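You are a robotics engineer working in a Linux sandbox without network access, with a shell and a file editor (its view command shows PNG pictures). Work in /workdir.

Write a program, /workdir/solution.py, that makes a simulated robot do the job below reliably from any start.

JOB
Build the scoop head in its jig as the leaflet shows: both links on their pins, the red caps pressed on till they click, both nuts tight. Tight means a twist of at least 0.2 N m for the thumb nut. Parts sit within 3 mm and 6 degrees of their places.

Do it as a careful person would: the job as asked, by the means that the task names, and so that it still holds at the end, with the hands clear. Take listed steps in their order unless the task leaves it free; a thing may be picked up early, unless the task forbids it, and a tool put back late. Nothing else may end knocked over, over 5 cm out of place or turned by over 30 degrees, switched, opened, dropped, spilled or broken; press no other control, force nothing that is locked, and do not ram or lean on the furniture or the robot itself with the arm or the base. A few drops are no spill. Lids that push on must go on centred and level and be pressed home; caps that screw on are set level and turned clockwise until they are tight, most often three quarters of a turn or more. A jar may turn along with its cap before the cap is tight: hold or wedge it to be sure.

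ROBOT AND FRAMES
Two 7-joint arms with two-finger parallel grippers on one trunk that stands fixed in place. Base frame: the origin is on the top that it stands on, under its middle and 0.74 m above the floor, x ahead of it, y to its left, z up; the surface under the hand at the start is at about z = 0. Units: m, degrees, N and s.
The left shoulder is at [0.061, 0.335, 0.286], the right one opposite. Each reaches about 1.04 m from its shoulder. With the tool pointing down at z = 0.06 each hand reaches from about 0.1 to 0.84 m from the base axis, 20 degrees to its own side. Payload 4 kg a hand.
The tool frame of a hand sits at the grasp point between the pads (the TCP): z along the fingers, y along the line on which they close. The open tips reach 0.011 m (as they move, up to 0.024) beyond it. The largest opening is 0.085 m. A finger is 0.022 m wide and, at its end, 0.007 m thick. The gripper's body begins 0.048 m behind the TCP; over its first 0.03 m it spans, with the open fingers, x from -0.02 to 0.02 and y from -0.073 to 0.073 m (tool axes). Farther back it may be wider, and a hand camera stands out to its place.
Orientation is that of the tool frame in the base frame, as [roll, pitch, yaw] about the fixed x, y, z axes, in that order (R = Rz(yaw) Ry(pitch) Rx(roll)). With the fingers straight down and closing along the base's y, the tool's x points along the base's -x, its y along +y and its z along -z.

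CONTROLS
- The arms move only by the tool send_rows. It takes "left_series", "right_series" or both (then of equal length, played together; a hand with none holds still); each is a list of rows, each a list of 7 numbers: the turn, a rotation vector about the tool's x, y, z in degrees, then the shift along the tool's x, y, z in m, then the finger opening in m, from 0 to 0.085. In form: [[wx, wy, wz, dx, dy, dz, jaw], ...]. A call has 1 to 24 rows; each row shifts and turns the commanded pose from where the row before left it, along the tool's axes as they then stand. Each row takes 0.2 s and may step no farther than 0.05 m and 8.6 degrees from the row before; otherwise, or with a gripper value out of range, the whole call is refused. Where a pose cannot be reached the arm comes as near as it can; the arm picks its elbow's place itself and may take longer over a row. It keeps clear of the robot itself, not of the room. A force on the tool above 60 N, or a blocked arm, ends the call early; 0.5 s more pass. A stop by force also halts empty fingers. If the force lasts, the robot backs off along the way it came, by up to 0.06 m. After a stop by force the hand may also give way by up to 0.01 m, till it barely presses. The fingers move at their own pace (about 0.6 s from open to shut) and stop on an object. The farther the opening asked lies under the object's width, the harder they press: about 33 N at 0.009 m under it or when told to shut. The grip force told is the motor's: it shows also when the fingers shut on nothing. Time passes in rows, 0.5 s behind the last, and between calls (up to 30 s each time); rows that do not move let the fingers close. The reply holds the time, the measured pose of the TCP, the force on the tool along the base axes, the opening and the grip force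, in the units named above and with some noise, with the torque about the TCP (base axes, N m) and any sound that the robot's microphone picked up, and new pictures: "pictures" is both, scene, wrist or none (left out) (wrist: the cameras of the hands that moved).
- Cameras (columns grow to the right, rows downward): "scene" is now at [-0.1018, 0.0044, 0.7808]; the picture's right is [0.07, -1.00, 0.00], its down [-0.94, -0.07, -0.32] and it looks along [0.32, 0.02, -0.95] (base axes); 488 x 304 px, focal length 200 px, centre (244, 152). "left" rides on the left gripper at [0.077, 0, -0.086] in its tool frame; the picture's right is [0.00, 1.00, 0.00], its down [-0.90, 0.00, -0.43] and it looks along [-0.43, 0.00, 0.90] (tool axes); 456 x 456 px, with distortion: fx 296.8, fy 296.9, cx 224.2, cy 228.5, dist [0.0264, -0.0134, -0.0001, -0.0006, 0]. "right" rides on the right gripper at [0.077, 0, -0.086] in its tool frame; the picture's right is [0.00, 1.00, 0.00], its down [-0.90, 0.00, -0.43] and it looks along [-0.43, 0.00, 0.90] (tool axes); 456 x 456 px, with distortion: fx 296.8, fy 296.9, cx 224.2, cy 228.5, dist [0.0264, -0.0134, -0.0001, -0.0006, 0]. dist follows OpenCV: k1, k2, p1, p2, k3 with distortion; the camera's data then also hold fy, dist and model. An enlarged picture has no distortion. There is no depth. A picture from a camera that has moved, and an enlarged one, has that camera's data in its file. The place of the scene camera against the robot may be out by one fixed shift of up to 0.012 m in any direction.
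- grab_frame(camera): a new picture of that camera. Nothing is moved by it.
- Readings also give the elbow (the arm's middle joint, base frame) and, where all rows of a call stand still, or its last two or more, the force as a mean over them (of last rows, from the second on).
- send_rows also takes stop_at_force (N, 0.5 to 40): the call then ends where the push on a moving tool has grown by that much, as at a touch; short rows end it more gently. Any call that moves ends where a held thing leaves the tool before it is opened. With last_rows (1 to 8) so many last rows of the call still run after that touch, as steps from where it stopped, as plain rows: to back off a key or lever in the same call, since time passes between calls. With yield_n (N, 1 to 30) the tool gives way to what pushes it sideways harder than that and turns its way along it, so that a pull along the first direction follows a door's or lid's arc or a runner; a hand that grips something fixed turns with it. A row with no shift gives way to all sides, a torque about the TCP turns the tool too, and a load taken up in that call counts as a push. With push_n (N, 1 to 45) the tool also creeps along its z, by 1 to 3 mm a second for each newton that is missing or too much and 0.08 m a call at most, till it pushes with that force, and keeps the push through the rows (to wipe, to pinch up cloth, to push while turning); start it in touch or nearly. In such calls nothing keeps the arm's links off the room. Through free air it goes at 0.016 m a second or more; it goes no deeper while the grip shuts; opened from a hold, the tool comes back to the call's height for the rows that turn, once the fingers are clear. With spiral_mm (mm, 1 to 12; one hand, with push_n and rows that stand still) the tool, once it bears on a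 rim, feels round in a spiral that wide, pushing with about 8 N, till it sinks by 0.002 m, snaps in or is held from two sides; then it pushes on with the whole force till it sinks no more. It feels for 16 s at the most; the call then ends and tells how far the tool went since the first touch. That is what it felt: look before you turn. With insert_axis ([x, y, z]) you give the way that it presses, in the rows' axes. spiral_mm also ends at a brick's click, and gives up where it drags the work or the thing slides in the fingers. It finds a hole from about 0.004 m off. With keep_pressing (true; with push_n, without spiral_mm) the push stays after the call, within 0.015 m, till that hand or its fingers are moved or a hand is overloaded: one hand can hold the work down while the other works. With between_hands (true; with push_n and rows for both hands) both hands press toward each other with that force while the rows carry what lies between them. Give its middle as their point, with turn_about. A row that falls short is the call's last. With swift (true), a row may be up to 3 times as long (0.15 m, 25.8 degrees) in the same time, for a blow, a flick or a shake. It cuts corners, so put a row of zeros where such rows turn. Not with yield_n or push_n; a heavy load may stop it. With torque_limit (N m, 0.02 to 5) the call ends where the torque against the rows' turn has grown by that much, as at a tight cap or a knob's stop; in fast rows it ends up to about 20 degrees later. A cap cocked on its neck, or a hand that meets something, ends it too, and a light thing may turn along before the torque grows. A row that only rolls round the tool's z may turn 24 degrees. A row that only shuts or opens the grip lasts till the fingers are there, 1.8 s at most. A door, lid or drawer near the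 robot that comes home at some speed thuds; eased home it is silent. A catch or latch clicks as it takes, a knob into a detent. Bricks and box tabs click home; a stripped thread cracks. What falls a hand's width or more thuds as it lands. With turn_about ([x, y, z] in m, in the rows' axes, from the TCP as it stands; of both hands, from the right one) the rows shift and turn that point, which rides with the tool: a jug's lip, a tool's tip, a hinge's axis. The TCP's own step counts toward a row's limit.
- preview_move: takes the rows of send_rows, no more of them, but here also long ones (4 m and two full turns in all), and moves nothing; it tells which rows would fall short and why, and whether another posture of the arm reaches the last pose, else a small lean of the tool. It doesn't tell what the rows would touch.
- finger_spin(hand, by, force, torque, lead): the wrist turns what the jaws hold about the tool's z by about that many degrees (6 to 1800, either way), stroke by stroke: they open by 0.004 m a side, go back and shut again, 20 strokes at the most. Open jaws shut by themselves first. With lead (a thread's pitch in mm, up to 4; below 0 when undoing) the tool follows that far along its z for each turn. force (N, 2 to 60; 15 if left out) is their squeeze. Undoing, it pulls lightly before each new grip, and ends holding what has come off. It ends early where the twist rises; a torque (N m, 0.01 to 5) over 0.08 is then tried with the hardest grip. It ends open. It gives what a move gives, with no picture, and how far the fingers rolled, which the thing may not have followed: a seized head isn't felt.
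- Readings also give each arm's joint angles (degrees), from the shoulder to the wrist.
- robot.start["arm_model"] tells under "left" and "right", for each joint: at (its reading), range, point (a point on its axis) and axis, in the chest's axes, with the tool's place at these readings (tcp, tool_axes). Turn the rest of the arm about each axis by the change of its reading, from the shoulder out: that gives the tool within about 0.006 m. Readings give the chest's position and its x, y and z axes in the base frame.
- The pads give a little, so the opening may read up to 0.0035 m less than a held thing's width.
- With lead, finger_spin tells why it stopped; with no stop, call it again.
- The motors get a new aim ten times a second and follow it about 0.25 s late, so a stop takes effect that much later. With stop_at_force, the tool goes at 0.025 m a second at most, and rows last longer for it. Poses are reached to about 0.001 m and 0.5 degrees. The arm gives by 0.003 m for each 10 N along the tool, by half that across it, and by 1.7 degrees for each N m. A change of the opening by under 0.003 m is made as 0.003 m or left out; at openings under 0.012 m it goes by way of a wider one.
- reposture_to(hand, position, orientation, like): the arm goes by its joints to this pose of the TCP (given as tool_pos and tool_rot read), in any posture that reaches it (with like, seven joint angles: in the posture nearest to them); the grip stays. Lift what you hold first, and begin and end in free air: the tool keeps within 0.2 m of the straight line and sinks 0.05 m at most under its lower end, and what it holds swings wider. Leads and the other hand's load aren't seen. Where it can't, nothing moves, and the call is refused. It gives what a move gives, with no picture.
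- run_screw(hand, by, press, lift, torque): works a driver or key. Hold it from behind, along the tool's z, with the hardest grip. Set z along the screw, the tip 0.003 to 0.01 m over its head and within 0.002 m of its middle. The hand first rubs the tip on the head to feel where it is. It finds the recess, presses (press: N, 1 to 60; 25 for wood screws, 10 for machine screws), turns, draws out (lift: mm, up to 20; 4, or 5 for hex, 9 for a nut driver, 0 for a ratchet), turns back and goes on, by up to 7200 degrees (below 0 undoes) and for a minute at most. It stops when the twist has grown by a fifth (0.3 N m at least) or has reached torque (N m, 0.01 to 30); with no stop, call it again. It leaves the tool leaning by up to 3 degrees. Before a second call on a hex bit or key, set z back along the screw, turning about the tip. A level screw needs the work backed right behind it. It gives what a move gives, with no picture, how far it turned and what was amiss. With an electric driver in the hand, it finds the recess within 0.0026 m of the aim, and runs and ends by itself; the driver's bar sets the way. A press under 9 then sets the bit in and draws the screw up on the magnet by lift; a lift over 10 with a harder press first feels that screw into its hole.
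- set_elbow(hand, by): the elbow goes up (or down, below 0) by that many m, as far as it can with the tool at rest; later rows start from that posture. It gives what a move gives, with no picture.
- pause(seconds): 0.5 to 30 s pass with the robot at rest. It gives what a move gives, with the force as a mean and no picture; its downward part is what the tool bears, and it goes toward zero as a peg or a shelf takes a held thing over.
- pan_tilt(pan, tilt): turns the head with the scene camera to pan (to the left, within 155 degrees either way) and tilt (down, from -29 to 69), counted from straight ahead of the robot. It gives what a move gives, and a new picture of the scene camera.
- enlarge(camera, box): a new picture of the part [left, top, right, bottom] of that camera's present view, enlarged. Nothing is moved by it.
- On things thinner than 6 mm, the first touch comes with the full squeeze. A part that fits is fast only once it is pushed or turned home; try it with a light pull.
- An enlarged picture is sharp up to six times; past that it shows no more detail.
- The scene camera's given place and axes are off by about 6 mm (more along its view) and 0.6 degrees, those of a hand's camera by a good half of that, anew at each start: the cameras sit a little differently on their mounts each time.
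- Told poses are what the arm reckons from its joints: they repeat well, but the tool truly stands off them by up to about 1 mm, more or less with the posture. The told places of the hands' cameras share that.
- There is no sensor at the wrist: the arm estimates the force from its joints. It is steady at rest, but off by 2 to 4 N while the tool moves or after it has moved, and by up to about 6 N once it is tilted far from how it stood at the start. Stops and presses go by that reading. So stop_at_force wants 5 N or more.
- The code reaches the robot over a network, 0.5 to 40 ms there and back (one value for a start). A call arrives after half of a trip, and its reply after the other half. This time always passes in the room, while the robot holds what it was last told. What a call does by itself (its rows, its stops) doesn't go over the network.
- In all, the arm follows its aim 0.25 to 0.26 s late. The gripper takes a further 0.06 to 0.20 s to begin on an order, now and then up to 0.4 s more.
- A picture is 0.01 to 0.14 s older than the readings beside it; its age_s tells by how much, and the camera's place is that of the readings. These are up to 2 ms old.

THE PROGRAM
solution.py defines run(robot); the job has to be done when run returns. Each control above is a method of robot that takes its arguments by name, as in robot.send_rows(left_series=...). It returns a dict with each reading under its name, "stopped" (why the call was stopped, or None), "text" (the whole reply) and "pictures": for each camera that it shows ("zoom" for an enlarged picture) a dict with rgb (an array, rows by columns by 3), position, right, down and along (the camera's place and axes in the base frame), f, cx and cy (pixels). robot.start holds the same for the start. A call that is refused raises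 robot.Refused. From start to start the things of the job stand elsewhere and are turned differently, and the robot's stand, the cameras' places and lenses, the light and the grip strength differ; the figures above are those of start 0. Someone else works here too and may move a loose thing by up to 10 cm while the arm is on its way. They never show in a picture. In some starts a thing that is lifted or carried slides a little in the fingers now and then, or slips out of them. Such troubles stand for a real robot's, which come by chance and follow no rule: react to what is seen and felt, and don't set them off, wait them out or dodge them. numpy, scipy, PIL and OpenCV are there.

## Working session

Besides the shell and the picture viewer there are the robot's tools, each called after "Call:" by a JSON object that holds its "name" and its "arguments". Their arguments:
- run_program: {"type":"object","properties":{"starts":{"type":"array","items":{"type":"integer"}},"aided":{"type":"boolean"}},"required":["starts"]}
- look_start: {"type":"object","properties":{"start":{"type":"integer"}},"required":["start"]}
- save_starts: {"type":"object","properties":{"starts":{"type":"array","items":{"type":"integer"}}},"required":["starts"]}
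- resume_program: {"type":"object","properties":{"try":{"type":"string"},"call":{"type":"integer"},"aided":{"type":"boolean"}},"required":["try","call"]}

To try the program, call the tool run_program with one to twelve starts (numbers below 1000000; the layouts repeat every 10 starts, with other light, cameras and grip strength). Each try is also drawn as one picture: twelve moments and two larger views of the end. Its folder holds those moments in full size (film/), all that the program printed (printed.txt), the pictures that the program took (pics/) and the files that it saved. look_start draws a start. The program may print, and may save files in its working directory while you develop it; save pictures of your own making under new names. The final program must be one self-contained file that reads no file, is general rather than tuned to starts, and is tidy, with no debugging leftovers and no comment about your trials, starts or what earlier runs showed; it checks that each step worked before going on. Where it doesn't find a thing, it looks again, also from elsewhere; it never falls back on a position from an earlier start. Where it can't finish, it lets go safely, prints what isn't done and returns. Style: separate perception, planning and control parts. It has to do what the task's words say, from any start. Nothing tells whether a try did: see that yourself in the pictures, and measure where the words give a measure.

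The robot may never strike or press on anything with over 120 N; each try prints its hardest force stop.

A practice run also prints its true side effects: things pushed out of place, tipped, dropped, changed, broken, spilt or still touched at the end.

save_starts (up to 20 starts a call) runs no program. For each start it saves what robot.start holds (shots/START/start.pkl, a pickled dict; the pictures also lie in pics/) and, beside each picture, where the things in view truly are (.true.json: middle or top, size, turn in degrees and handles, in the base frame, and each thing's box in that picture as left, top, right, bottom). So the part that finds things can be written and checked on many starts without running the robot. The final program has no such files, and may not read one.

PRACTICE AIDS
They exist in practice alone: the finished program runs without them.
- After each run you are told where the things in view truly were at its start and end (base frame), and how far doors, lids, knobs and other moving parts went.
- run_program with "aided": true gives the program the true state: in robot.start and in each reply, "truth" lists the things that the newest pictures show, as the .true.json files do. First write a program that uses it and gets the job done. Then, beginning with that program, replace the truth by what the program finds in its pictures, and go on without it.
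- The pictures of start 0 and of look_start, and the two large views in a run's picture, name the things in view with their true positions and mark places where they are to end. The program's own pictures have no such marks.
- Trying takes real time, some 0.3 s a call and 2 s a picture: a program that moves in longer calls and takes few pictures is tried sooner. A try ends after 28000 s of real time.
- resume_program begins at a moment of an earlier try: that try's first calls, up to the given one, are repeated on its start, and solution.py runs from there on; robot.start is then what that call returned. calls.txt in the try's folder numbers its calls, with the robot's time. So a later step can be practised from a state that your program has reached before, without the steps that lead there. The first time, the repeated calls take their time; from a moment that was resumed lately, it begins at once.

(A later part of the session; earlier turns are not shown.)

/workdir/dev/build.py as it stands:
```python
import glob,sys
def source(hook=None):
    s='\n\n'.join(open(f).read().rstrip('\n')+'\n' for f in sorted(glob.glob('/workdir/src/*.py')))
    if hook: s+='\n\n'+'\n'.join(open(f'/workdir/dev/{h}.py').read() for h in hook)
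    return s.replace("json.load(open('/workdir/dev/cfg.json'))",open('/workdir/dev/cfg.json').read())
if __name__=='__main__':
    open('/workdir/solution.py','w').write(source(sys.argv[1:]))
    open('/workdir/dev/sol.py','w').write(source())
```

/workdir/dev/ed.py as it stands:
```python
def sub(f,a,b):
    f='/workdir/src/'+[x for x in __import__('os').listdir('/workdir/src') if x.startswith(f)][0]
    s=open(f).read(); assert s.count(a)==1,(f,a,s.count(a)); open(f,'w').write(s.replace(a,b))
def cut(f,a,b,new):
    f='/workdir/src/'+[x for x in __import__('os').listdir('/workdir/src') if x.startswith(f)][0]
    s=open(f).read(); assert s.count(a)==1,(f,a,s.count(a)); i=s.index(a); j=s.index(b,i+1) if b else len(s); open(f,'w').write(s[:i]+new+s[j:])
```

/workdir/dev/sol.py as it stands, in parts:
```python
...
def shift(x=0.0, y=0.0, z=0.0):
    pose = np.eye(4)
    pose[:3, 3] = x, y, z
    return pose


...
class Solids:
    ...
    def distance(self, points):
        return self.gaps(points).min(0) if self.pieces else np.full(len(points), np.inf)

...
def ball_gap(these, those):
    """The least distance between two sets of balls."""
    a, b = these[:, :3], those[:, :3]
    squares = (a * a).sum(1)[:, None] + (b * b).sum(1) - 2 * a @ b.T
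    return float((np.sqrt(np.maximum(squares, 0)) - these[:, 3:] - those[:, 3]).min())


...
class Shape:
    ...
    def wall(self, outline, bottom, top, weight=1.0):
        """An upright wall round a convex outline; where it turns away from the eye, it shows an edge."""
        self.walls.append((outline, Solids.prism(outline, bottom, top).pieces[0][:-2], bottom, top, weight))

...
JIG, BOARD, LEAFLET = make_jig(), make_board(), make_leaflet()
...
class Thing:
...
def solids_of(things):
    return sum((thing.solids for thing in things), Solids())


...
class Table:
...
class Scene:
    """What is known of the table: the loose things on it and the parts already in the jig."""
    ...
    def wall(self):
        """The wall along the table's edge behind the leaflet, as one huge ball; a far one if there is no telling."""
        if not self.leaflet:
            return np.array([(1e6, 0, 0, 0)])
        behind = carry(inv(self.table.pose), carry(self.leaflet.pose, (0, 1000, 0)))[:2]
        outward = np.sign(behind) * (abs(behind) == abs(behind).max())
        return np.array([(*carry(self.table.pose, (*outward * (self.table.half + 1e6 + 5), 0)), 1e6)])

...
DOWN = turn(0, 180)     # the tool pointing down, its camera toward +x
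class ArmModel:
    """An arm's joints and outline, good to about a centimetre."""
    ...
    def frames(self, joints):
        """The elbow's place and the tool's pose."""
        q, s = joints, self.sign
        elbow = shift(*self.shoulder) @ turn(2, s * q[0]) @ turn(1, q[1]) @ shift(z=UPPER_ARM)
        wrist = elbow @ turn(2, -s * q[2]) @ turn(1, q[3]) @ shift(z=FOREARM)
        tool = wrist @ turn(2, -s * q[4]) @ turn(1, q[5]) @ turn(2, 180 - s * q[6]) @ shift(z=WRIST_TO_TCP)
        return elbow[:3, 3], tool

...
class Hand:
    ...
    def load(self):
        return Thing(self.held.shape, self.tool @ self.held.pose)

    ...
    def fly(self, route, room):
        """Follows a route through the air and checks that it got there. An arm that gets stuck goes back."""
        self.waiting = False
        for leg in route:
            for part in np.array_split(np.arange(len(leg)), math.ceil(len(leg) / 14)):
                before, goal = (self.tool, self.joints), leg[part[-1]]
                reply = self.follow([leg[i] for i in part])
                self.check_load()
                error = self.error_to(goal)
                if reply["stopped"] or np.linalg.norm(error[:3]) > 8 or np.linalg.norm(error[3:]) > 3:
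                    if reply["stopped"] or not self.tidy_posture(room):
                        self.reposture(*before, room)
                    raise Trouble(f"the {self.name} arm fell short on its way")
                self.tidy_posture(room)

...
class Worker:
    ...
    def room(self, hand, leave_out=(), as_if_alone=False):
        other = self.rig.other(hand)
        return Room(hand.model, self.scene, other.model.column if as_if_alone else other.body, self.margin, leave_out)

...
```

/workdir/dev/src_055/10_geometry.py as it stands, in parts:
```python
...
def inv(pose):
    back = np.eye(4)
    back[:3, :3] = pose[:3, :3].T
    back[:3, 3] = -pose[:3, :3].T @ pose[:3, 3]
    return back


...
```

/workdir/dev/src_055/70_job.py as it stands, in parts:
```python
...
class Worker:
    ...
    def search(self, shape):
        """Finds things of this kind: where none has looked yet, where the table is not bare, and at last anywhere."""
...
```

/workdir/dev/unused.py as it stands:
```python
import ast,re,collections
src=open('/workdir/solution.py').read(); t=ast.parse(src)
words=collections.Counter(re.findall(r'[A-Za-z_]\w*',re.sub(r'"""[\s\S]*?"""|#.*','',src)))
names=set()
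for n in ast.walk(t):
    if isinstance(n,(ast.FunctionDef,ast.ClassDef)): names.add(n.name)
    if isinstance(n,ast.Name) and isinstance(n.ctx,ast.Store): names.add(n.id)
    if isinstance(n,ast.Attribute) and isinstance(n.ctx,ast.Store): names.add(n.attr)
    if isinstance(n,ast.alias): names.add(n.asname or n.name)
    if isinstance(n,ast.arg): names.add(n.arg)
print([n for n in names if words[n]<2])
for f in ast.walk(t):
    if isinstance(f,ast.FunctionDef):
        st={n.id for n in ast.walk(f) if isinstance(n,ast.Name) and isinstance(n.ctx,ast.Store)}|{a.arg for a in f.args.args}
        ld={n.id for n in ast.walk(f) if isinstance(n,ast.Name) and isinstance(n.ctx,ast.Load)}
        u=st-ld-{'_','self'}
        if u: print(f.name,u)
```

```bash
cd /workdir; grep -n "def \|^class " src/50_planning.py; cat src/40_kinematics.py | sed -n 1,200p
```

```text
6:class Room:
9:    def __init__(self, arm, scene, other_arm, margin, leave_out=()):
17:    def clearance(self, tool, hand, elbow=None):
25:    def low_clearance(self, tool, hand):
33:    def ease(self, tool, hand):
38:    def groping_ease(self, tool, hand):
44:def lowest(tool, balls):
48:def lifted(tool, hand, level=SAFE_LEVEL):
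53:def leg_poses(arm, start, end, stride):
61:class Router:
64:    def __init__(self, room, start, goal, hand, inset):
72:    def free(self, pose):
76:    def clear(self, here, there):
84:    def plain_stops(self):
95:    def winding_stops(self):
116:    def legs(self, thorough):
125:def find_route(room, start, goal, hand, loaded, thorough=True):
137:def skimming(room, scene, start, route, hand, last_height):
139:    def least_height(pose):
157:def way_up(room, start, hand):
175:class Hold:
187:def pinch(point, yaw, lean, rise, width):
199:def holds(shape, grips, leans):
210:def clamps(shape):
220:def clear_of(shape, pose, openings):
226:def rest_for(part, pose, width, turning):
243:def righting_holds(part, turning):
262:def same_turns(shape):
267:def landing_ease(room, tool, opening, least_gap):
277:class Plan:
290:    def grasp(self):
294:    def hover(self):
300:    def delivery(self):
304:def merit_of(room, plan):
318:def grasps(room, part, ways):
328:def varied(plans):
337:def all_ways(part, turning=True):
348:def placings(room, shape, place, hold, play, least_gap):
363:def seatings(room, shape, seat):
369:def direct_plans(room, part, ways):
376:def free_poses(scene, part, near):
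393:def meetings(giver, taker, shape, hold):
395:    def sweep(way):
399:    def ease(pose, onward):
423:def staging_plans(rooms, scene, part, handy, turning):
428:    def good_place(pose):
432:    def goals(room, hold):
455:def drags(rooms, scene, part):
457:    def pressing_poses():
478:def can_carry(room, plan):
487:def sight_line(slant):
492:def look_pose(mount, target, distance, attitude, slant):
497:def attitudes(yaw_step, leans):
504:def sees(room, tool, mount, points, hand):
515:def viewpoints(room, mount, hand, points, distance, candidates, slant=15.0):
523:def look_attitudes(wish, points, screens, earlier):
525:    def cost(attitude):
534:def spread_out(poses, count):
543:def search_view(room, mount, hand, cells):
555:def waiting_poses(room, tool, hand, sweep, jig):
# =============================================================================
# Planning
# =============================================================================

DOWN = turn(0, 180)     # the tool pointing down, its camera toward +x


class ArmModel:
    """An arm's joints and outline, good to about a centimetre."""

    def __init__(self, name, shoulder):
        self.name, self.shoulder = name, np.asarray(shoulder, float)
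        self.sign = 1 if name == "right" else -1
        foot = self.shoulder * (1, 1, 0)
        self.column = np.r_[beads(foot, foot + (0, 0, 200), 47, 8), beads(foot - (30, 0, 0), foot - (30, 0, -80), 36),
                            [(*self.shoulder, 70)]]

    def frames(self, joints):
        """The elbow's place and the tool's pose."""
        q, s = joints, self.sign
        elbow = shift(*self.shoulder) @ turn(2, s * q[0]) @ turn(1, q[1]) @ shift(z=UPPER_ARM)
        wrist = elbow @ turn(2, -s * q[2]) @ turn(1, q[3]) @ shift(z=FOREARM)
        tool = wrist @ turn(2, -s * q[4]) @ turn(1, q[5]) @ turn(2, 180 - s * q[6]) @ shift(z=WRIST_TO_TCP)
        return elbow[:3, 3], tool

    def posture(self, tool):
        """The joint angles, with the elbow on top, that give this pose; None beyond the arm's length."""
        x, y, z = tool[:3, 3] - WRIST_TO_TCP * tool[:3, 2] - self.shoulder
        span = math.sqrt(x * x + y * y + z * z)
        if not 130 < span < UPPER_ARM + FOREARM:
            return None
        azimuth = math.degrees(math.atan2(y, x))
        lift = math.acos((UPPER_ARM ** 2 + span ** 2 - FOREARM ** 2) / (2 * UPPER_ARM * span))
        upper = math.degrees(math.atan2(math.hypot(x, y), z) - lift)
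        bend = math.degrees(math.acos((span ** 2 - UPPER_ARM ** 2 - FOREARM ** 2) / (2 * UPPER_ARM * FOREARM)))
        w = turn(1, -upper - bend) @ turn(2, -azimuth) @ tool @ turn(2, 180)
        wrist = np.degrees([math.atan2(w[1, 2], w[0, 2]), math.acos(np.clip(w[2, 2], -1, 1)),
                            math.atan2(w[2, 1], -w[2, 0])])
        s = self.sign
        return np.array([s * azimuth, upper, 0.0, bend, -s * wrist[0], wrist[1], -s * wrist[2]])

    def slack(self, tool):
        """By how many degrees the joint nearest its end could still turn."""
        q = self.posture(tool)
        if q is None:
            return -180.0
        if abs(q[6]) > 90 and abs(q[6] - self.sign * self.to_polar(tool)[5]) > 180:
            q[6] = 360 - abs(q[6])      # a hand that is spun towards this pose would have to pass the joint's end
        return float(min(170 - abs(q[0]), q[1] + 25, q[3] - 14, 145 - q[3] + 3, 170 - abs(q[4]),
                         q[5] - 8, 117 - q[5], 178 - abs(q[6])))

    def smooth(self, poses):
        """Whether the arm can go through these poses without a joint's passing its end."""
        postures = [q for q in map(self.posture, poses) if q is not None]
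        return all(abs(a - b).max() < 120 for a, b in zip(postures, postures[1:]))

    def limb_balls(self, tool, elbow=None):
        """The upper arm and the forearm."""
        if elbow is None:
            elbow = self.frames(self.posture(tool))[0]
        wrist = tool[:3, 3] - WRIST_TO_TCP * tool[:3, 2]
        return np.r_[beads(self.shoulder, elbow, 56, 9)[1:], [(*elbow, 68)], beads(elbow, wrist, 52, 7)]

    def body(self, tool, hand, elbow=None):
        """The limbs and the hand, given as balls in the tool frame."""
        return np.r_[self.limb_balls(tool, elbow), carry_balls(tool, hand)]

    def to_polar(self, tool):
        """The wrist's bearing and radius, the TCP's height, the tool's lean (two values) and spin."""
        x, y, _ = tool[:3, 3] - WRIST_TO_TCP * tool[:3, 2] - self.shoulder
        bearing = math.degrees(math.atan2(y, x))
        local = turn(2, -bearing) @ tool @ DOWN
        axis = np.array([-local[1, 2], local[0, 2]])
        lean = axis / max(np.hypot(*axis), 1e-9) * lean_of(local)
        spin = yaw_of(from_step([0, 0, 0, *-lean, 0]) @ local)
        return np.array([bearing, math.hypot(x, y), tool[2, 3], *lean, spin])

    def from_polar(self, polar):
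        bearing, radius, height, *lean, spin = polar
        tool = (shift(*self.shoulder) @ turn(2, bearing) @ shift(radius) @ from_step([0, 0, 0, *lean, 0])
                @ turn(2, spin) @ DOWN @ shift(z=WRIST_TO_TCP))
        tool[2, 3] = height
        return tool


def hand_balls(opening):
    return np.r_[finger_balls(opening), PALM]


def bulk(hand):
    """A coarser and wider outline of a hand."""
    return np.r_[hand[::7], PALM] + (0, 0, 0, 8)
```

```bash
cd /workdir; sed -n 1,172p src/50_planning.py; ls runs 2>/dev/null | tail -3; ls -d */ ; cat dev/ar.sh
```

```text
SAFE_LEVEL = 112.0      # above the jig and all loose things
SAFE_INSET = 200.0      # from the table's edge, so that a part that falls stays on it
WIDE_MARGIN, NARROW_MARGIN = 16.0, 5.0


class Room:
    """What one arm has to keep clear of, and by what margin."""

    def __init__(self, arm, scene, other_arm, margin, leave_out=()):
        self.arm, self.table, self.misses, self.margin = arm, scene.table, scene.misses, margin
        self.balls = np.r_[MAST + (0, 0, 0, 0.6 * margin), HEAD, other_arm + (0, 0, 0, margin)]
        self.column = arm.column + (0, 0, 0, 0.7 * margin)
        self.tall = solids_of(scene.backdrop()).grown(margin)
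        self.wall = scene.wall() + (0, 0, 0, 10 + 2.5 * margin)
        self.low = solids_of([thing for thing in scene.loose if thing not in leave_out] + scene.assembly())

    def clearance(self, tool, hand, elbow=None):
        """The room to spare from tall things; `hand` is the hand with its load, as balls."""
        hand = carry_balls(tool, hand)
        body = np.r_[self.arm.limb_balls(tool, elbow)[2:], hand]
        return min(ball_gap(body, self.balls), ball_gap(hand, self.column), lowest(tool, PALM) - self.margin,
                   float((self.tall.distance(body[:, :3]) - body[:, 3]).min()), ball_gap(body[6:], self.wall),
                   float(self.table.inset(tool[:3, 3])) + 130)

    def low_clearance(self, tool, hand):
        """The distance from the jig and the loose things."""
        hand = carry_balls(tool, hand)
        hand = hand[hand[:, 2] - hand[:, 3] < SAFE_LEVEL + 20]
        if not len(hand):
            return 50.0
        return float((self.low.distance(hand[:, :3]) - hand[:, 3]).min())

    def ease(self, tool, hand):
        """Above 0 where the arm can take this pose; the more the better."""
        slack = self.arm.slack(tool)
        return slack if slack < 0 else min(slack, self.clearance(tool, hand))

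    def groping_ease(self, tool, hand):
        """The same for a hand that feels its way: at a pinch, its fingertips may brush against things."""
        allowance = (self.margin == NARROW_MARGIN) * (NARROW_MARGIN + 4)
        return self.ease(tool, hand - np.outer(hand[:, 2] > -15, (0, 0, 0, allowance)))


def lowest(tool, balls):
    return float((carry(tool, balls[:, :3])[:, 2] - balls[:, 3]).min())


def lifted(tool, hand, level=SAFE_LEVEL):
    """The pose, raised until the hand and its load are above that level."""
    return raised(tool, max(0.0, level - lowest(tool, hand)))


def leg_poses(arm, start, end, stride):
    """Poses from one polar place to another, no more than `stride` apart."""
    probe = [arm.from_polar(polar) for polar in np.linspace(start, end, 7)]
    steps = np.array([to_step(inv(a) @ b) for a, b in zip(probe, probe[1:])])
    length = max(np.linalg.norm(steps[:, :3], axis=1).max(), 5.5 * np.linalg.norm(steps[:, 3:], axis=1).max())
    return [arm.from_polar(polar) for polar in np.linspace(start, end, math.ceil(6 * length / stride) + 1)[1:]]


class Router:
    """Finds clear ways through the air from one pose to another. Its stops are polar places."""

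    def __init__(self, room, start, goal, hand, inset):
        self.room, self.hand = room, hand
        self.least_inset = min(inset, *room.table.inset([start[:3, 3], goal[:3, 3]]) - 15)
        self.start, self.goal = room.arm.to_polar(start), room.arm.to_polar(goal)
        self.least = min(0.0, room.ease(start, hand) - 1)
        self.least_low = min(10.0, room.low_clearance(start, hand) - 1, room.low_clearance(goal, hand) - 1)
        self.verdicts = {}

    def free(self, pose):
        return (self.room.table.inset(pose[:3, 3]) >= self.least_inset and self.room.ease(pose, self.hand) >= self.least
                and self.room.low_clearance(pose, self.hand) >= self.least_low)

    def clear(self, here, there):
        key = here.tobytes(), there.tobytes()
        if key not in self.verdicts:
            poses = leg_poses(self.room.arm, here, there, 20)[::-1]
            self.verdicts[key] = (all(map(self.free, poses[::4] + poses[2::4] + poses[1::2]))
                                  and self.room.arm.smooth(poses + [self.room.arm.from_polar(here)]))
        return self.verdicts[key]

    def plain_stops(self):
        """The direct way, then ways up, round at some radius, and down."""
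        a, b = self.start, self.goal
        yield [a, b]
        for height, radius, turn_first in itertools.product((0, 175, 230, 330), (None, 275, 400, 560), (0, 1)):
            up, over = a.copy(), b.copy()
            up[2] = over[2] = max(height, a[2], b[2])
            attitude = (over if turn_first else up)[3:]
            yield [a, up, np.r_[up[0], radius or up[1], up[2], attitude],
                   np.r_[over[0], radius or over[1], up[2], attitude], over, b]

    def winding_stops(self):
        """Ways by random places, joined up from both ends."""
        random = np.random.default_rng(0)
        ends = np.array([self.start, self.goal])
        trees = [[[end]] for end in ends]
        for _ in range(250):
            blend = ends[0] + (ends[1] - ends[0]) * np.clip(random.uniform(-0.3, 1.3, 6), 0, 1)
            spot = blend + random.normal(0, 1, 6) * (12, 70, 0, 5, 5, 35) + (0, 0, random.uniform(0, 330), 0, 0, 0)
            if random.random() < 0.4:
                spot[1], spot[3:5] = random.uniform(170, 330), 0
            if abs(spot[5]) > 178 or not self.free(self.room.arm.from_polar(spot)):
                continue
            links = [next((path for path in sorted(tree, key=lambda path: np.linalg.norm(
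                (path[-1] - spot) * (6, 1, 1, 5, 5, 2)) + 100 * len(path))[:3] if self.clear(path[-1], spot)), None)
                for tree in trees]
            if all(links):
                yield links[0] + [spot] + links[1][::-1]
                return
            for tree, link in zip(trees, links):
                tree += [link + [spot]] if link else []

    def legs(self, thorough):
        if self.free(self.room.arm.from_polar(self.goal)):
            for stops in itertools.chain(self.plain_stops(), self.winding_stops() if thorough else ()):
                legs = [(here, there) for here, there in zip(stops, stops[1:]) if abs(here - there).max() > 0.01]
                if all(self.clear(*leg) for leg in legs):
                    return legs
        return None


def find_route(room, start, goal, hand, loaded, thorough=True):
    """A clear way through the air as a list of legs, each a list of poses; or None.

    A load is carried slowly and, if that can be done, well inside the table's edge.
    """
    for inset in (SAFE_INSET, 80, -np.inf) if loaded else [-np.inf]:
        legs = Router(room, start, goal, hand, inset).legs(thorough and inset < 0)
        if legs is not None:
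            return [leg_poses(room.arm, *leg, 35 if loaded else 45) for leg in legs]
    return None


def skimming(room, scene, start, route, hand, last_height):
    """The route, brought as near to the table as is safe, so that a load that slips does not bounce far."""
    def least_height(pose):
        balls = carry_balls(pose, hand)
        floors = np.where(obstacles.query(balls[:, :2])[0] < balls[:, 3] + 30, SAFE_LEVEL, level)
        low = raised(pose, min(0.0, (floors + balls[:, 3] - balls[:, 2]).max()))
        return (low if room.ease(low, hand) > 0 else pose)[2, 3]

    obstacles, level = cKDTree(scene.obstacles()), scene.loose_level() + 12
    poses = [pose for leg in route for pose in leg]
    least = np.array([start[2, 3], *map(least_height, poses)])
    least[-1] = max(least[-1], last_height)
    rows_apart = abs(np.arange(len(least)) - np.arange(1, len(least))[:, None])
    heights = iter((least - 20 * np.maximum(rows_apart - 1, 0)).max(1))
    lowered = [[raised(pose, min(0.0, next(heights) - pose[2, 3])) for pose in leg] for leg in route]
    clear = all(room.ease(new, hand) > min(0.0, room.ease(old, hand)) - 1
                for old, new in zip(poses, itertools.chain(*lowered)))
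    return lowered if clear else route


def way_up(room, start, hand):
    """A pose beside this one and a pose in free air above that, clear of anything overhead; or None."""
    least = min(0.0, room.groping_ease(start, hand) - 1)
    for aside in np.concatenate([[(0, 0)]] + [circle(0, 0, reach, 12) for reach in (15, 30, 50, 80, 120)]):
        out = shift(*aside) @ start
        top = lifted(out, hand)
        slide = [shift(*aside * share) @ start for share in (0.2, 0.4, 0.6, 0.8, 1) if aside.any()]
        climb = [raised(out, by) for by in np.linspace(0, top[2, 3] - out[2, 3], 7)]
        if (room.ease(top, hand) > 0 and all(room.groping_ease(pose, hand) >= least for pose in climb + slide)
                and all(room.low_clearance(pose, hand) > 2 for pose in slide + climb * bool(slide))):
            return out, top
    return None


# ---- how to hold a part, and where to take it -------------------------------

055_start137
055_start138
055_start139
dev/
pics/
runs/
shots/
src/
start0/
#!/bin/bash
# ar.sh RUN PATTERN BEFORE AFTER [NTH]
L=$(ls -d /workdir/runs/$1*/ | head -1)log.txt; n=$(grep -n "$2" $L | sed -n "${5:-1}p" | cut -d: -f1)
sed -n "$((n-$3)),$((n+$4))p" $L | grep -v 'pause\|search \|calibrate' | sed 's/| [a-z]* joints allow a turn about the tool.s z of: \[[^]]*\]/|/; s/ [0-9]*s t=[0-9]*\]/]/' | cut -c1-${W:-220}
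```

```bash
cd /workdir; ls runs/055_start133; W=260 dev/ar.sh 055_start133 "leant on" 8 4; grep -c "" runs/055_start13*/log.txt
```

```text
calls.txt
film
film.png
log.txt
ov
pics
printed.txt
solution.py
st
[1040]   . send_rows l 1  [723.8 106.7  52.9] [-179.8   34.5 -153.2] w 39.2 F [ 0.2 -1.2 -1.1] E 45 q [ 24  58 -12  74  61  45  80] |
[1041]   . send_rows l 5 {'stop_at_force': 8} [724.5 106.   30.8] [-179.8   34.5 -153.3] w 39.2 F [ 0.4  0.3 -2.7] E 42 q [ 25  60 -11  74  62  43  78] |
[1042]   . send_rows l 1  [724.3 106.3  31.9] [-179.8   34.6 -153.3] w 26.0 F [ 0.3 -1.1 -0.8] E 42 q [ 25  60 -11  74  62  43  78] |
[1043]   . send_rows l 3  [724.2 106.5  39.9] [-179.8   34.5 -153.2] w 26.0 F [ 0.5 -1.3 -3.9] E 43 q [ 25  59 -12  74  62  44  79] |
[1043] put_down left (599.4,-102.9,16.4 yaw -75.0 lean 90.0)
[1044]   . send_rows l 6  [724.4 107.2 111.1] [-179.8   34.5 -153.2] w 26.0 F [ 0.3 -2.  -3.7] E 51 q [ 23  53 -15  72  57  50  87] |
[1045]   . send_rows l 10  [649.2  -6.2  74.7] [-154.6  -11.3 -114.5] w 26.0 F [ 0.4 -0.3 -1.1] E 104 q [  8  53 -30  84  32  24  62] |
[1046]   . set_elbow l  {'by': 0.3} [649.5  -6.2  74.8] [-154.6  -11.2 -114.6] w 26.0 F [ 1.4 -1.  -2. ] E 65 q [ 15  50 -18  84  10  21  80] | left hand out of reach, approached as far as the arm can: row 1
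[1047]   . send_rows l 9  [596.1 -91.5 123. ] [-174.6  -53.1  -80.6] w 26.0 F [-0.2  0.5 -3.7] E 206 q [ -8  63 -53  94  -9   6  76] | the left upper arm leant on something, up to 61 N hardest press of base, trunk or arm so far: 54 N stops so far: 1 stopped in
[1047]   !! Trouble the left arm fell short on its way
[1048]   . send_rows l 3  [598.1 -88.6 130.1] [-174.9  -53.2  -80.3] w 26.0 F [-0.4 -2.4  1.3] E 205 q [ -8  62 -53  94  -9   7  76] | the left upper arm leant on something, up to 42 N hardest press of base, trunk or arm so far: 54 N stops so far: 1
[1049]   . send_rows l 1  [597.6 -88.9 135.8] [-174.9  -53.1  -80.3] w 26.0 F [ 0.4 -1.1  0.2] E 203 q [ -8  61 -53  94  -9   8  75] | hardest press of base, trunk or arm so far: 54 N stops so far: 1
[1049] lay_aside left
runs/055_start130/log.txt:942
runs/055_start131/log.txt:1257
runs/055_start132/log.txt:1273
runs/055_start133/log.txt:1592
runs/055_start134/log.txt:1145
runs/055_start135/log.txt:1381
runs/055_start136/log.txt:931
runs/055_start137/log.txt:1310
runs/055_start138/log.txt:941
runs/055_start139/log.txt:1031
```

```bash
cd /workdir; cat > dev/est.py <<'EOF'
import re,glob,numpy as np
from scipy.spatial.transform import Rotation as R
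pat=re.compile(r"\[(\d+)\]\s+\. (\w+) ([lr]) ?(\d*) .*?\[([-\d. ]+)\] \[([-\d. ]+)\] w .*? E (\d+) q \[([-\d ]+)\]")
rows=[]
for f in sorted(glob.glob('/workdir/runs/055_start*/log.txt')):
    last={}
    for line in open(f):
        m=pat.search(line)
        if not m: continue
        _,ctl,h,n,p,r,E,q=m.groups()
        p=np.array(p.split(),float); r=R.from_euler('xyz',np.array(r.split(),float),degrees=True); E=int(E); q=np.array(q.split(),float)
        if h in last and ctl=='send_rows':
            p0,r0,E0,q0=last[h]
            rel=(r0.inv()*r).as_rotvec(degrees=True)
            rows.append((f[-16:-8],m.group(1),h,int(n or 0),np.linalg.norm(p-p0),np.hypot(*rel[:2]),abs(rel[2]),E0,E,q0,q))
        last[h]=p,r,E,q
big=[x for x in rows if x[8]>125 and x[8]-x[7]>30]
print(len(rows),len(big))
for x in sorted(big,key=lambda x:-x[8])[:45]:
    print(x[0],x[1],x[2],x[3],'d %.0f tilt %.0f roll %.0f'%x[4:7],'E',x[7],x[8],x[9].astype(int),x[10].astype(int))
EOF
python3 dev/est.py; grep -c set_elbow runs/055_start13*/log.txt;  grep -c reposture_to runs/055_start13*/log.txt
```

```text
0 0
runs/055_start130/log.txt:7
runs/055_start131/log.txt:14
runs/055_start132/log.txt:32
runs/055_start133/log.txt:23
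runs/055_start134/log.txt:14
runs/055_start135/log.txt:24
runs/055_start136/log.txt:11
runs/055_start137/log.txt:21
runs/055_start138/log.txt:12
runs/055_start139/log.txt:12
runs/055_start130/log.txt:0
runs/055_start131/log.txt:4
runs/055_start132/log.txt:6
runs/055_start133/log.txt:3
runs/055_start134/log.txt:1
runs/055_start135/log.txt:4
runs/055_start136/log.txt:1
runs/055_start137/log.txt:2
runs/055_start138/log.txt:1
runs/055_start139/log.txt:1
```

```bash
cd /workdir; sed -n 100,106p runs/055_start133/log.txt | cut -c1-250
```

```text
[77 206s t=87]   . send_rows r 2  [ 229.2 -178.2   61.1] [-179.9    0.2  160.7] w 18.0 F [-1.5 -1.6 -1.9] E 36 q [ 31  23 -13 145  22  14  96] | right joints allow a turn about the tool's z of: [310.0, -140.0]
[77 206s t=87] insert right right jaw 
[77 206s t=87] aim right right jaw 
[78 212s t=89]   . send_rows r 6  [ 230.1 -178.   163.8] [-179.8    0.1  160.7] w 18.0 F [-1.1  0.7 -1.1] E 15 q [ 15   4 -28 135   3  42 116] | right joints allow a turn about the tool's z of: [290.0, -60.0]
[79 219s t=91]   . send_rows r 7  [422.7 -86.4 165.4] [-179.9   -0.2  179.2] w 18.0 F [-0.9  0.7 -0.4] E 72 q [ 15  29 -27 100  16  55 131] | right joints allow a turn about the tool's z of: [360.0, -90.0]
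[80 221s t=92]   . pause r  {'seconds': 0.5} [422.5 -86.5 165.2] [-179.9   -0.2  179.2] w 18.0 F [-0.8  0.7 -0.4] E 71 q [ 15  29 -27 100  16  55 131] | 
[81 223s t=92] look_at_load right
```

```bash
cd /workdir; sed -i 's/pat=re.compile(r"\\\[(\\d+)\\\]/pat=re.compile(r"\\[(\\d+)[^\\]]*\\]/' dev/est.py; python3 dev/est.py
```

```text
4600 46
start135 72 r 8 d 39 tilt 0 roll 0 E 50 384 [-125   22  -20  144  -15   35  -26] [-156   73  -86  145   61   58 -123]
start132 196 r 13 d 319 tilt 1 roll 99 E 70 319 [ 37 -18  16  86   5 111 -99] [ -20  -39   34  101   22  111 -122]
start137 735 r 20 d 0 tilt 0 roll 129 E 29 207 [  33   13  -16  137    8   30 -156] [ -8  34 -77 136  49  46  27]
start133 1047 l 9 d 112 tilt 31 roll 39 E 65 206 [ 15  50 -18  84  10  21  80] [ -8  63 -53  94  -9   6  76]
start137 536 r 8 d 165 tilt 27 roll 56 E 48 203 [-27  -9  42 127   0  70 -52] [-63 -28  69 132   6  75 -56]
start136 72 l 9 d 127 tilt 34 roll 49 E 68 191 [ 22  26 -26 126 -70  15 113] [137  40  64 120 -22  19 -37]
start132 485 l 10 d 108 tilt 1 roll 79 E 72 185 [ 50 -17 -22  91  -6 104  53] [ 23 -24 -51  88 -19 107 -31]
start130 419 r 18 d 1 tilt 0 roll 145 E 9 179 [  70   38   -1   90    0   52 -140] [ 41  51 -54  89  45  64  40]
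start132 277 r 6 d 211 tilt 8 roll 37 E 47 176 [-51 -11 -29 134  -7  56  60] [-82 -23 -77 102 -21  92   6]
start133 33 r 13 d 140 tilt 39 roll 87 E 71 176 [  9  21 -34 106  14  57  11] [-15  64 -58  66  20  90 116]
start137 185 r 5 d 187 tilt 0 roll 0 E 36 176 [-12   6 -75 115  22 101 112] [ 19  37 -57 134  37  75  72]
start132 112 l 13 d 109 tilt 14 roll 103 E 53 174 [-19  26 -21 102  -7  71  48] [-26  45 -52 103   7  68 123]
start138 415 r 20 d 1 tilt 0 roll 127 E 3 173 [  60   20    2  125   -1   35 -158] [ 16  34 -61 123  42  47  30]
start131 557 l 13 d 126 tilt 72 roll 64 E 57 168 [ 23  56 -18  64 -21  80  32] [120  37  58 129  63  -3 -20]
start137 738 r 10 d 0 tilt 0 roll 114 E 67 165 [ 17  17 -36 137  20  31 -39] [ -4  29 -67 137  44  40  48]
start133 685 l 11 d 106 tilt 23 roll 85 E 33 164 [ 66   8 -30 135   1  64  47] [ 62  37 -51 131  -2  58 113]
start135 753 r 14 d 107 tilt 1 roll 112 E 68 163 [-28  22  38  96 -15  67 -12] [  -5   32   66  115  -36   56 -106]
start139 22 r 13 d 141 tilt 39 roll 87 E 53 162 [ 89  27  26  94 -14  61 -59] [-12  29 -65 143 -29  -3  76]
start138 418 r 11 d 0 tilt 0 roll 121 E 55 158 [ 41  23 -23 124  15  35 -45] [ 18  33 -56 124  40  44  49]
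start132 550 r 14 d 162 tilt 28 roll 83 E 47 157 [140  35 -13 117  30  53 -55] [113  35 -52 125  16  54  24]
start130 422 r 11 d 0 tilt 0 roll 127 E 55 156 [ 60  40 -17  90  13  53 -51] [ 44  48 -48  89  39  61  55]
start131 254 l 14 d 41 tilt 17 roll 111 E 67 156 [ 53  33 -22 105  28  70   7] [ 53  49 -45  96  46  92  95]
start135 138 l 13 d 141 tilt 38 roll 87 E 9 155 [ 51  19  -2 134 -96  20 129] [105  46  60  77 -39  78 -47]
start130 249 l 11 d 215 tilt 36 roll 78 E 54 154 [  1  20  31 125 -16  57  17] [-54  37  54 122 -28  77  19]
start137 105 l 13 d 140 tilt 39 roll 87 E 6 154 [ 52  19   0 134 -96  21 129] [105  46  59  77 -39  78 -47]
start131 79 l 13 d 142 tilt 38 roll 88 E 6 152 [ 53  19   0 134 -95  20 128] [105  46  59  77 -39  78 -47]
start133 239 l 13 d 34 tilt 16 roll 103 E 65 144 [ 74  32 -22 107  32  69  22] [ 74  44 -43 102  49  88 102]
start136 137 r 13 d 508 tilt 0 roll 105 E 56 143 [-40  25  32  74 -13  85 102] [ 47  31  59 115 -33  53 -45]
start137 609 r 13 d 35 tilt 17 roll 102 E 65 141 [ 36  30 -23 111  34  65  26] [ 38  43 -42 106  51  85 104]
start132 585 l 10 d 126 tilt 29 roll 53 E 44 137 [  5  44 -13  86  -2  84  87] [ -8  57 -37  89 -12  77 132]
start137 80 r 21 d 53 tilt 1 roll 0 E 10 137 [  24    5   -7  142    0   33 -120] [ -13   27  -56  145   51   28 -176]
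start133 702 r 13 d 471 tilt 0 roll 100 E 65 132 [  3  25  37  74 -15  86  13] [  75   32   56   97  -28   66 -131]
start135 116 r 21 d 57 tilt 0 roll 0 E 3 132 [  35    5    6  142   -1   34 -118] [ -11   27  -54  145   51   28 -176]
start132 275 r 6 d 238 tilt 9 roll 7 E 4 131 [-84 -22  -2 106  -7 102 122] [-84 -19 -51 133 -17  60  78]
start135 61 r 12 d 36 tilt 17 roll 94 E 42 131 [-106   16   29  132  -23   62  -22] [-110   32   50  127  -36   78  -84]
start138 187 r 8 d 74 tilt 22 roll 59 E 52 131 [ -2  14 -32 125 -11  53  41] [-40  31 -47 126 -12  48 124]
start138 633 r 4 d 0 tilt 0 roll 47 E 90 131 [ 39  29 -33 116  23  41  28] [ 30  33 -46 116  34  45  65]
start130 425 r 11 d 0 tilt 0 roll 125 E 32 130 [ 65  39  -9  90   7  52 -50] [ 47  46 -41  89  34  58  54]
start135 133 l 9 d 126 tilt 37 roll 58 E 28 130 [64 38 -9 74  6 69 76] [ 14  28 -50 134 -42  -3  77]
start134 186 r 13 d 60 tilt 0 roll 82 E 72 129 [ 89  27  33 111 -20  48 -53] [ 104   27   58  121  -31   48 -117]
start137 100 l 9 d 126 tilt 37 roll 58 E 35 129 [ 63  38 -12  74   8  69  76] [ 14  28 -50 134 -38  -3  74]
start138 268 l 11 d 211 tilt 1 roll 69 E 54 129 [ 77  57  28  48 -24  79 -56] [ 105   36   49  102  -32   56 -111]
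start138 421 r 10 d 0 tilt 0 roll 119 E 40 128 [ 46  22 -16 124  10  35 -44] [ 23  30 -48 124  34  41  50]
start131 58 r 21 d 59 tilt 1 roll 0 E 8 126 [  27    5   -4  141    1   34 -121] [  -8   27  -50  145   50   27 -176]
start133 221 l 13 d 141 tilt 39 roll 87 E 41 126 [ 38  34 -14  81   9  66  66] [119  25  59 139  14  -2 -52]
```

```bash
cd /workdir; grep -n "def wall" -A16 src/*.py; grep -n "def ball_gap" -A10 src/*.py; sed -n 1,60p dev/dry.py
```

```text
src/20_models.py:74:    def wall(self, outline, bottom, top, weight=1.0):
src/20_models.py-75-        """An upright wall round a convex outline; where it turns away from the eye, it shows an edge."""
src/20_models.py-76-        self.walls.append((outline, Solids.prism(outline, bottom, top).pieces[0][:-2], bottom, top, weight))
src/20_models.py-77-
src/20_models.py-78-    def rod(self, x, y, radius, bottom, top, weight=1.0, bevel=0.0):
src/20_models.py-79-        self.block(circle(x, y, radius), bottom, top, painted=not bevel)
src/20_models.py-80-        self.wall(circle(x, y, radius, 64), bottom, top - bevel, weight)
src/20_models.py-81-
src/20_models.py-82-    def pin(self, x, y, bottom, top):
src/20_models.py-83-        self.rod(x, y, 2.97, bottom, top, 0.7, bevel=2)
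src/20_models.py-84-        self.arc(x, y, 2, top)
src/20_models.py-85-
src/20_models.py-86-    def dome(self, radius, bottom, top, weight=1.0):
src/20_models.py-87-        """The top slice of a ball about the z axis, whose outline depends on the eye."""
src/20_models.py-88-        ball = (radius ** 2 + (top - bottom) ** 2) / (2 * (top - bottom))
src/20_models.py-89-        self.block(circle(0, 0, 0.62 * radius), bottom, (bottom + top) / 2)
src/20_models.py-90-        self.block(circle(0, 0, 0.5, 3), bottom, top)
--
src/30_perception.py:570:    def wall(self):
src/30_perception.py-571-        """The wall along the table's edge behind the leaflet, as one huge ball; a far one if there is no telling."""
src/30_perception.py-572-        if not self.leaflet:
src/30_perception.py-573-            return np.array([(1e6, 0, 0, 0)])
src/30_perception.py-574-        behind = carry(inv(self.table.pose), carry(self.leaflet.pose, (0, 1000, 0)))[:2]
src/30_perception.py-575-        outward = np.sign(behind) * (abs(behind) == abs(behind).max())
src/30_perception.py-576-        return np.array([(*carry(self.table.pose, (*outward * (self.table.half + 1e6 + 5), 0)), 1e6)])
src/30_perception.py-577-
src/30_perception.py-578-    def of_kind(self, shape):
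src/30_perception.py-579-        return [thing for thing in self.loose if thing.shape is shape]
src/30_perception.py-580-
src/30_perception.py-581-    def lacking(self, shape):
src/30_perception.py-582-        """How many parts of this kind are not in the jig yet."""
src/30_perception.py-583-        return PARTS_LIST[shape] - sum(part.shape is shape for part in self.fitted.values())
src/30_perception.py-584-
src/30_perception.py-585-    def knows(self, shape):
src/30_perception.py-586-        """Whether the search for this kind is over; if a part went astray, all have to be accounted for."""
src/10_geometry.py:177:def ball_gap(these, those):
src/10_geometry.py-178-    """The least distance between two sets of balls."""
src/10_geometry.py-179-    a, b = these[:, :3], those[:, :3]
src/10_geometry.py-180-    squares = (a * a).sum(1)[:, None] + (b * b).sum(1) - 2 * a @ b.T
src/10_geometry.py-181-    return float((np.sqrt(np.maximum(squares, 0)) - these[:, 3:] - those[:, 3]).min())
src/10_geometry.py-182-
src/10_geometry.py-183-
src/10_geometry.py-184-def balls_hide(balls, eye, points):
src/10_geometry.py-185-    """Which points a ball hides from the eye."""
src/10_geometry.py-186-    if not len(balls) or not len(points):
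src/10_geometry.py-187-        return np.zeros(len(points), bool)
"""dry run of the job's planning, with true poses in place of pictures"""
import os; os.environ['OMP_NUM_THREADS']='1'; os.environ['OPENBLAS_NUM_THREADS']='1'
from off import *
from top import top
import sol,copy,traceback,types
def base_scenes():
    f='/workdir/dev/dry_scenes.pkl'
    if not os.path.exists(f):
        out={}
        for s in range(10):
            st,v=mosaic(10+s);sc=Scene(v);sc.update(v)
            st={k:x for k,x in st.items()}; st['pictures']={k:{**p,'rgb':np.zeros((456,1))} for k,p in st['pictures'].items()}
            out[s]=(st,sc.table.pose,sc.table.half,sc.leaflet.pose,sc.jig.pose,[(t.shape.name,t.pose) for t in sc.loose],v.pose)
        pickle.dump(out,open(f,'wb'))
    return pickle.load(open(f,'rb'))
B=base_scenes()
class TooLong(BaseException): pass
class World:
    def __init__(w,i,j,seed):
        w.rng=rng=np.random.default_rng(seed); w.start,tp,half,lp,jp,_,w.head=copy.deepcopy(B[i])
        w.table=Table(tp,half);w.leaflet=Thing(LEAFLET,lp);w.jig=Thing(JIG,jp)
        things=[Thing(SH[n],jp@inv(B[j][4])@p) for n,p in B[j][5]]
        w.things=[]
        for t in sorted(things,key=lambda t:-t.shape.radius):
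            if i==j or (t.pose[2,3]<5 and w.ok(t)): w.things.append(t)
            elif t.pose[2,3]>5 and any(o.shape in(BOARD,COVER) and o.solids.distance([(*t.centre[:2],4)])[0]<0 for o in w.things): w.things.append(t)
        for sh,n in PARTS_LIST.items():
            while sum(t.shape is sh for t in w.things)<n:
                r,a=rng.uniform(150,480),rng.uniform(0,360)
                t=Thing(sh,flat(*carry(jp@turn(2,a),(r,0,0))[:2],0,rng.uniform(0,360)))
                if w.ok(t): w.things.append(t)
        if 100<=seed<200:
            for t in w.things:
                if not t.shape.symmetry and rng.random()<.3 and t.pose[2,3]<5: t.pose=shift(*t.pose[:2,3])@tipped(t.shape,turn(2,rng.uniform(0,360))@turn(1,180 if t.shape is NUT else 90))
        w.pdrop=0 if seed<200 else .025 if seed==200 else .06;w.drops=[];w.want=0;w.time=0;w.calls=0;w.events=[]
    def ok(w,t):
        p=carry(t.pose,t.shape.corners)*(1,1,0)+(0,0,4)
        p=np.r_[p,carry(t.pose,t.shape.marks)*(1,1,0)+(0,0,4)]
        if w.table.inset(p).min()<30 or np.hypot(*t.centre[:2])>800 or (w.leaflet.solids.hide(w.head[:3,3],p)).any(): return False
        if solids_of([w.jig,w.leaflet]+[o for o in w.things if o is not t]).distance(p).min()<22: return False
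        return ball_gap(np.c_[p,np.zeros(len(p))],np.r_[[(0,0,0,112),(60,330,0,77),(60,-330,0,77)]])>0
def drop(w,t,fitted):
    rng=w.rng;c=t.centre
    others=solids_of([w.jig,w.leaflet]+w.things+fitted)
    for _ in range(500):
        R=np.eye(4);R[:3,:3]=t.shape.rests[rng.integers(len(t.shape.rests))] if rng.random()<.4 else turn(0,180*rng.integers(2))[:3,:3]
        if t.shape is SLIDER and R[2,2]<-.9: R=turn(1,4.4)@R if 0 else R
        p=tipped(t.shape,turn(2,rng.uniform(0,360))@R@shift(*-t.shape.centre));p=shift(*(c[:2]+rng.normal(0,80,2)))@p
        if t.shape.reversible and lean_of(p)>90: p=p@t.shape.half_turns[0]
        for z in (0,15.7,21.4):
            t.pose=raised(p,z);P=carry(t.pose,np.r_[t.shape.corners,t.shape.marks])
            under=w.jig.solids.distance([(*t.centre[:2],z-1)])[0]<0
            if (z==0 or under) and others.distance(P).min()>-.01 and w.table.inset(P).min()>5 and ball_gap(np.c_[P,0*P[:,0]],np.r_[[(0,0,0,55),(60,330,0,55),(60,-330,0,55)]])>0:
                w.things.append(t);w.drops.append(f'{t.shape.name}@{t.centre[0]:.0f},{t.centre[1]:.0f},{z:.0f}/{lean_of(t.pose):.0f}');return
def install(w,verbose):
    def hread(s,r):
        if hasattr(s,'tool'): return
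        _read(s,r)
    def send(s,steps,**o):
        for st in steps:
```

```bash
cd /workdir/dev; cat > _e.py <<'EOF'
from ed import *
sub('50','''    def low_clearance(self, tool, hand):
''','''    def elbow_room(self, tool):
        """How far the elbow could swing aside from its place on top."""
        posture = self.arm.posture(tool)
        if posture is None:
            return 0.0
        elbow = self.arm.frames(posture)[0]
        return min(ball_gap(np.array([(*elbow, 68)]), self.wall), float(self.tall.distance([elbow])[0]) - 68)

    def low_clearance(self, tool, hand):
''')
sub('60','''        """Follows a route through the air and checks that it got there. An arm that gets stuck goes back."""
        self.waiting = False
        for leg in route:
            for part in np.array_split(np.arange(len(leg)), math.ceil(len(leg) / 14)):
''','''        """Follows a route through the air and checks that it got there. An arm that gets stuck goes back.

        The elbow drifts aside while the hand moves; with little room for that, it is set back more often.
        """
        self.waiting = False
        for leg in route:
            rows = np.interp(min(map(room.elbow_room, leg)), (100, 220), (3, 14))
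            for part in np.array_split(np.arange(len(leg)), math.ceil(len(leg) / rows)):
''')
EOF
python3 _e.py; cd ..; python3 dev/build.py; cd dev; cat > t_el.py <<'EOF'
from off import *
import sol,pickle
from sol import *
B=pickle.load(open('/workdir/dev/dry_scenes.pkl','rb'))
for i in range(10):
    st,tp,half,lp,jp,_,head=B[i]
    class S: pass
    s=S(); s.table=Table(tp,half); s.leaflet=Thing(LEAFLET,lp)
    w=Scene.wall(s)
    out=[]
    for name in ('left','right'):
        foot, shoulder = 1000 * (np.array(st["arm_model"][name]["point"][:2]) + st["chest position"])
        m=ArmModel(name,(*foot[:2],shoulder[2]))
        tool=shift(*jp[:2,3],150)@DOWN
        if i==3 and name=='left':
            t=shift(596.1,-91.5,123); t[:3,:3]=Rotation.from_euler('xyz',[-174.6,-53.1,-80.6],degrees=True).as_matrix()
            e=m.frames(m.posture(t))[0]; print('  nominal',e.round(),ball_gap(np.array([(*e,68)]),w), solids_of([s.leaflet]).distance([e]))
            e=m.frames(np.array([-8,63,-53,94,-9,6,76.]))[0]; print('  actual',e.round(),ball_gap(np.array([(*e,68)]),w), solids_of([s.leaflet]).distance([e]))
        q=m.posture(tool)
        e=m.frames(q)[0]
        out.append((name,round(ball_gap(np.array([(*e,68)]),w)-50),round(solids_of([s.leaflet]).distance([e])[0]-68-16)))
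    print(i,out)
EOF
python3 t_el.py
```

```text
0 [('left', 490, 571), ('right', 465, 511)]
1 [('left', 462, 473), ('right', 544, 597)]
2 [('left', 563, 626), ('right', 256, 364)]
  nominal [355. 214. 562.] 112.56042998237535 [308.2]
  actual [431. 382. 477.] -55.42785249801818 [225.9]
3 [('left', 149, 271), ('right', 497, 550)]
4 [('left', 445, 460), ('right', 490, 581)]
5 [('left', 463, 472), ('right', 544, 556)]
6 [('left', 268, 271), ('right', 560, 589)]
7 [('left', 454, 467), ('right', 533, 596)]
8 [('left', 447, 510), ('right', 481, 562)]
9 [('left', 478, 546), ('right', 458, 550)]
```

```bash
cd /workdir/dev; (timeout 120 python3 dry.py 3 3 0 2>&1 | tail -5) & (timeout 120 python3 dry.py 0 0 0 2>&1 | tail -5) & wait; cd ..; python3 dev/build.py; python3 dev/unused.py; awk 'length>120' solution.py | wc -l; grep -n "open(\|pickle\|np.load\|imwrite\|\.save(" solution.py; wc -l solution.py
```

```text
   309s choose right nut (429.6,-337.1,0.2 yaw -2.4 lean 0.1) grasp (429.6,-337.1,30.1 yaw -122.4 lean 179.9) merit 38 direct True onward False
   340s choose left nut (402.6,377.1,-0.2 yaw -0.0 lean 0.2) grasp (402.7,377.2,29.7 yaw -45.0 lean 179.8) merit 26 direct True onward False
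   345s choose left nut (402.6,377.1,-0.2 yaw -0.0 lean 0.2) grasp (402.7,377.2,29.7 yaw -45.0 lean 179.8) merit 26 direct True onward False
>> The scoop head is built.
0 0 0 OK  sim 378 cpu 9 staged 0.0 narrow 0 ho 0   
   407s choose left nut (139.7,-189.8,0.0 yaw -0.0 lean 0.0) grasp (139.7,-189.8,29.9 yaw -15.0 lean 180.0) merit 38 direct True onward False
   432s choose left nut (638.9,38.2,-0.2 yaw 0.0 lean 0.1) grasp (638.9,38.1,29.6 yaw 45.0 lean 179.9) merit 38 direct True onward False
   436s choose left nut (638.9,38.2,-0.2 yaw 0.0 lean 0.1) grasp (638.9,38.1,29.6 yaw 45.0 lean 179.9) merit 38 direct True onward False
>> The scoop head is built.
3 3 0 OK  sim 464 cpu 28 staged 3.0 narrow 0 ho 0   
['__add__']
let_go {'step'}
push_forward {'step'}
snap_on {'step'}
0
3109 solution.py
```

```bash
cd /workdir; sed -n 1,30p solution.py; grep -n -i "start [0-9]\|trial\|debug\|layout\|todo\|earlier run\|batch" solution.py; grep -n "print(" solution.py; tail -30 solution.py
```

```text
"""Builds the scoop head in its jig.

Lengths are in millimetres and angles in degrees; a pose is a 4 x 4 matrix.
The file has five parts: geometry, the models of things, perception, planning
and control. The job itself, in the leaflet's order, comes last.
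"""
import copy
import itertools
import math
from contextlib import suppress
from dataclasses import dataclass, replace
from functools import cached_property, lru_cache

import cv2
import numpy as np
from scipy.linalg import block_diag
from scipy.optimize import least_squares
from scipy.spatial import ConvexHull, cKDTree
from scipy.spatial.transform import Rotation


# =============================================================================
# Geometry
# =============================================================================

def shift(x=0.0, y=0.0, z=0.0):
    pose = np.eye(4)
    pose[:3, 3] = x, y, z
    return pose

3080:                print(f"{step.name}: {trouble}")
3090:        print(f"All parts went in, but these do not show now: {', '.join(unseen)}." if unseen
3101:            print(f"Stopped: {reason}. Not done: {', '.join(step.name for step in steps[done:])}.")
                print(f"{step.name}: {trouble}")
                self.recover()
                if attempt % 3 == 2:
                    self.stand_back()
        raise GiveUp(f"the {step.name} could not be put in")

    def report(self, steps):
        """Looks once more at the caps and the cover, which keep all other parts in."""
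        hand, _ = self.holds[steps[-1].name]
        unseen = [step.name for step in steps if step.shape in (CAP, COVER) and not self.seen_in_place(hand, step)]
        print(f"All parts went in, but these do not show now: {', '.join(unseen)}." if unseen
              else "The scoop head is built.")

    def run(self):
        steps, done = leaflet_steps(), 0
        try:
            for step in steps:
                self.persist(step)
                done += 1
            self.report(steps)
        except Exception as reason:
            print(f"Stopped: {reason}. Not done: {', '.join(step.name for step in steps[done:])}.")
            self.recover()
        for hand in self.rig.hands:
            with suppress(Trouble):
                hand.rise(180)


def run(robot):
    Job(robot).run()
```

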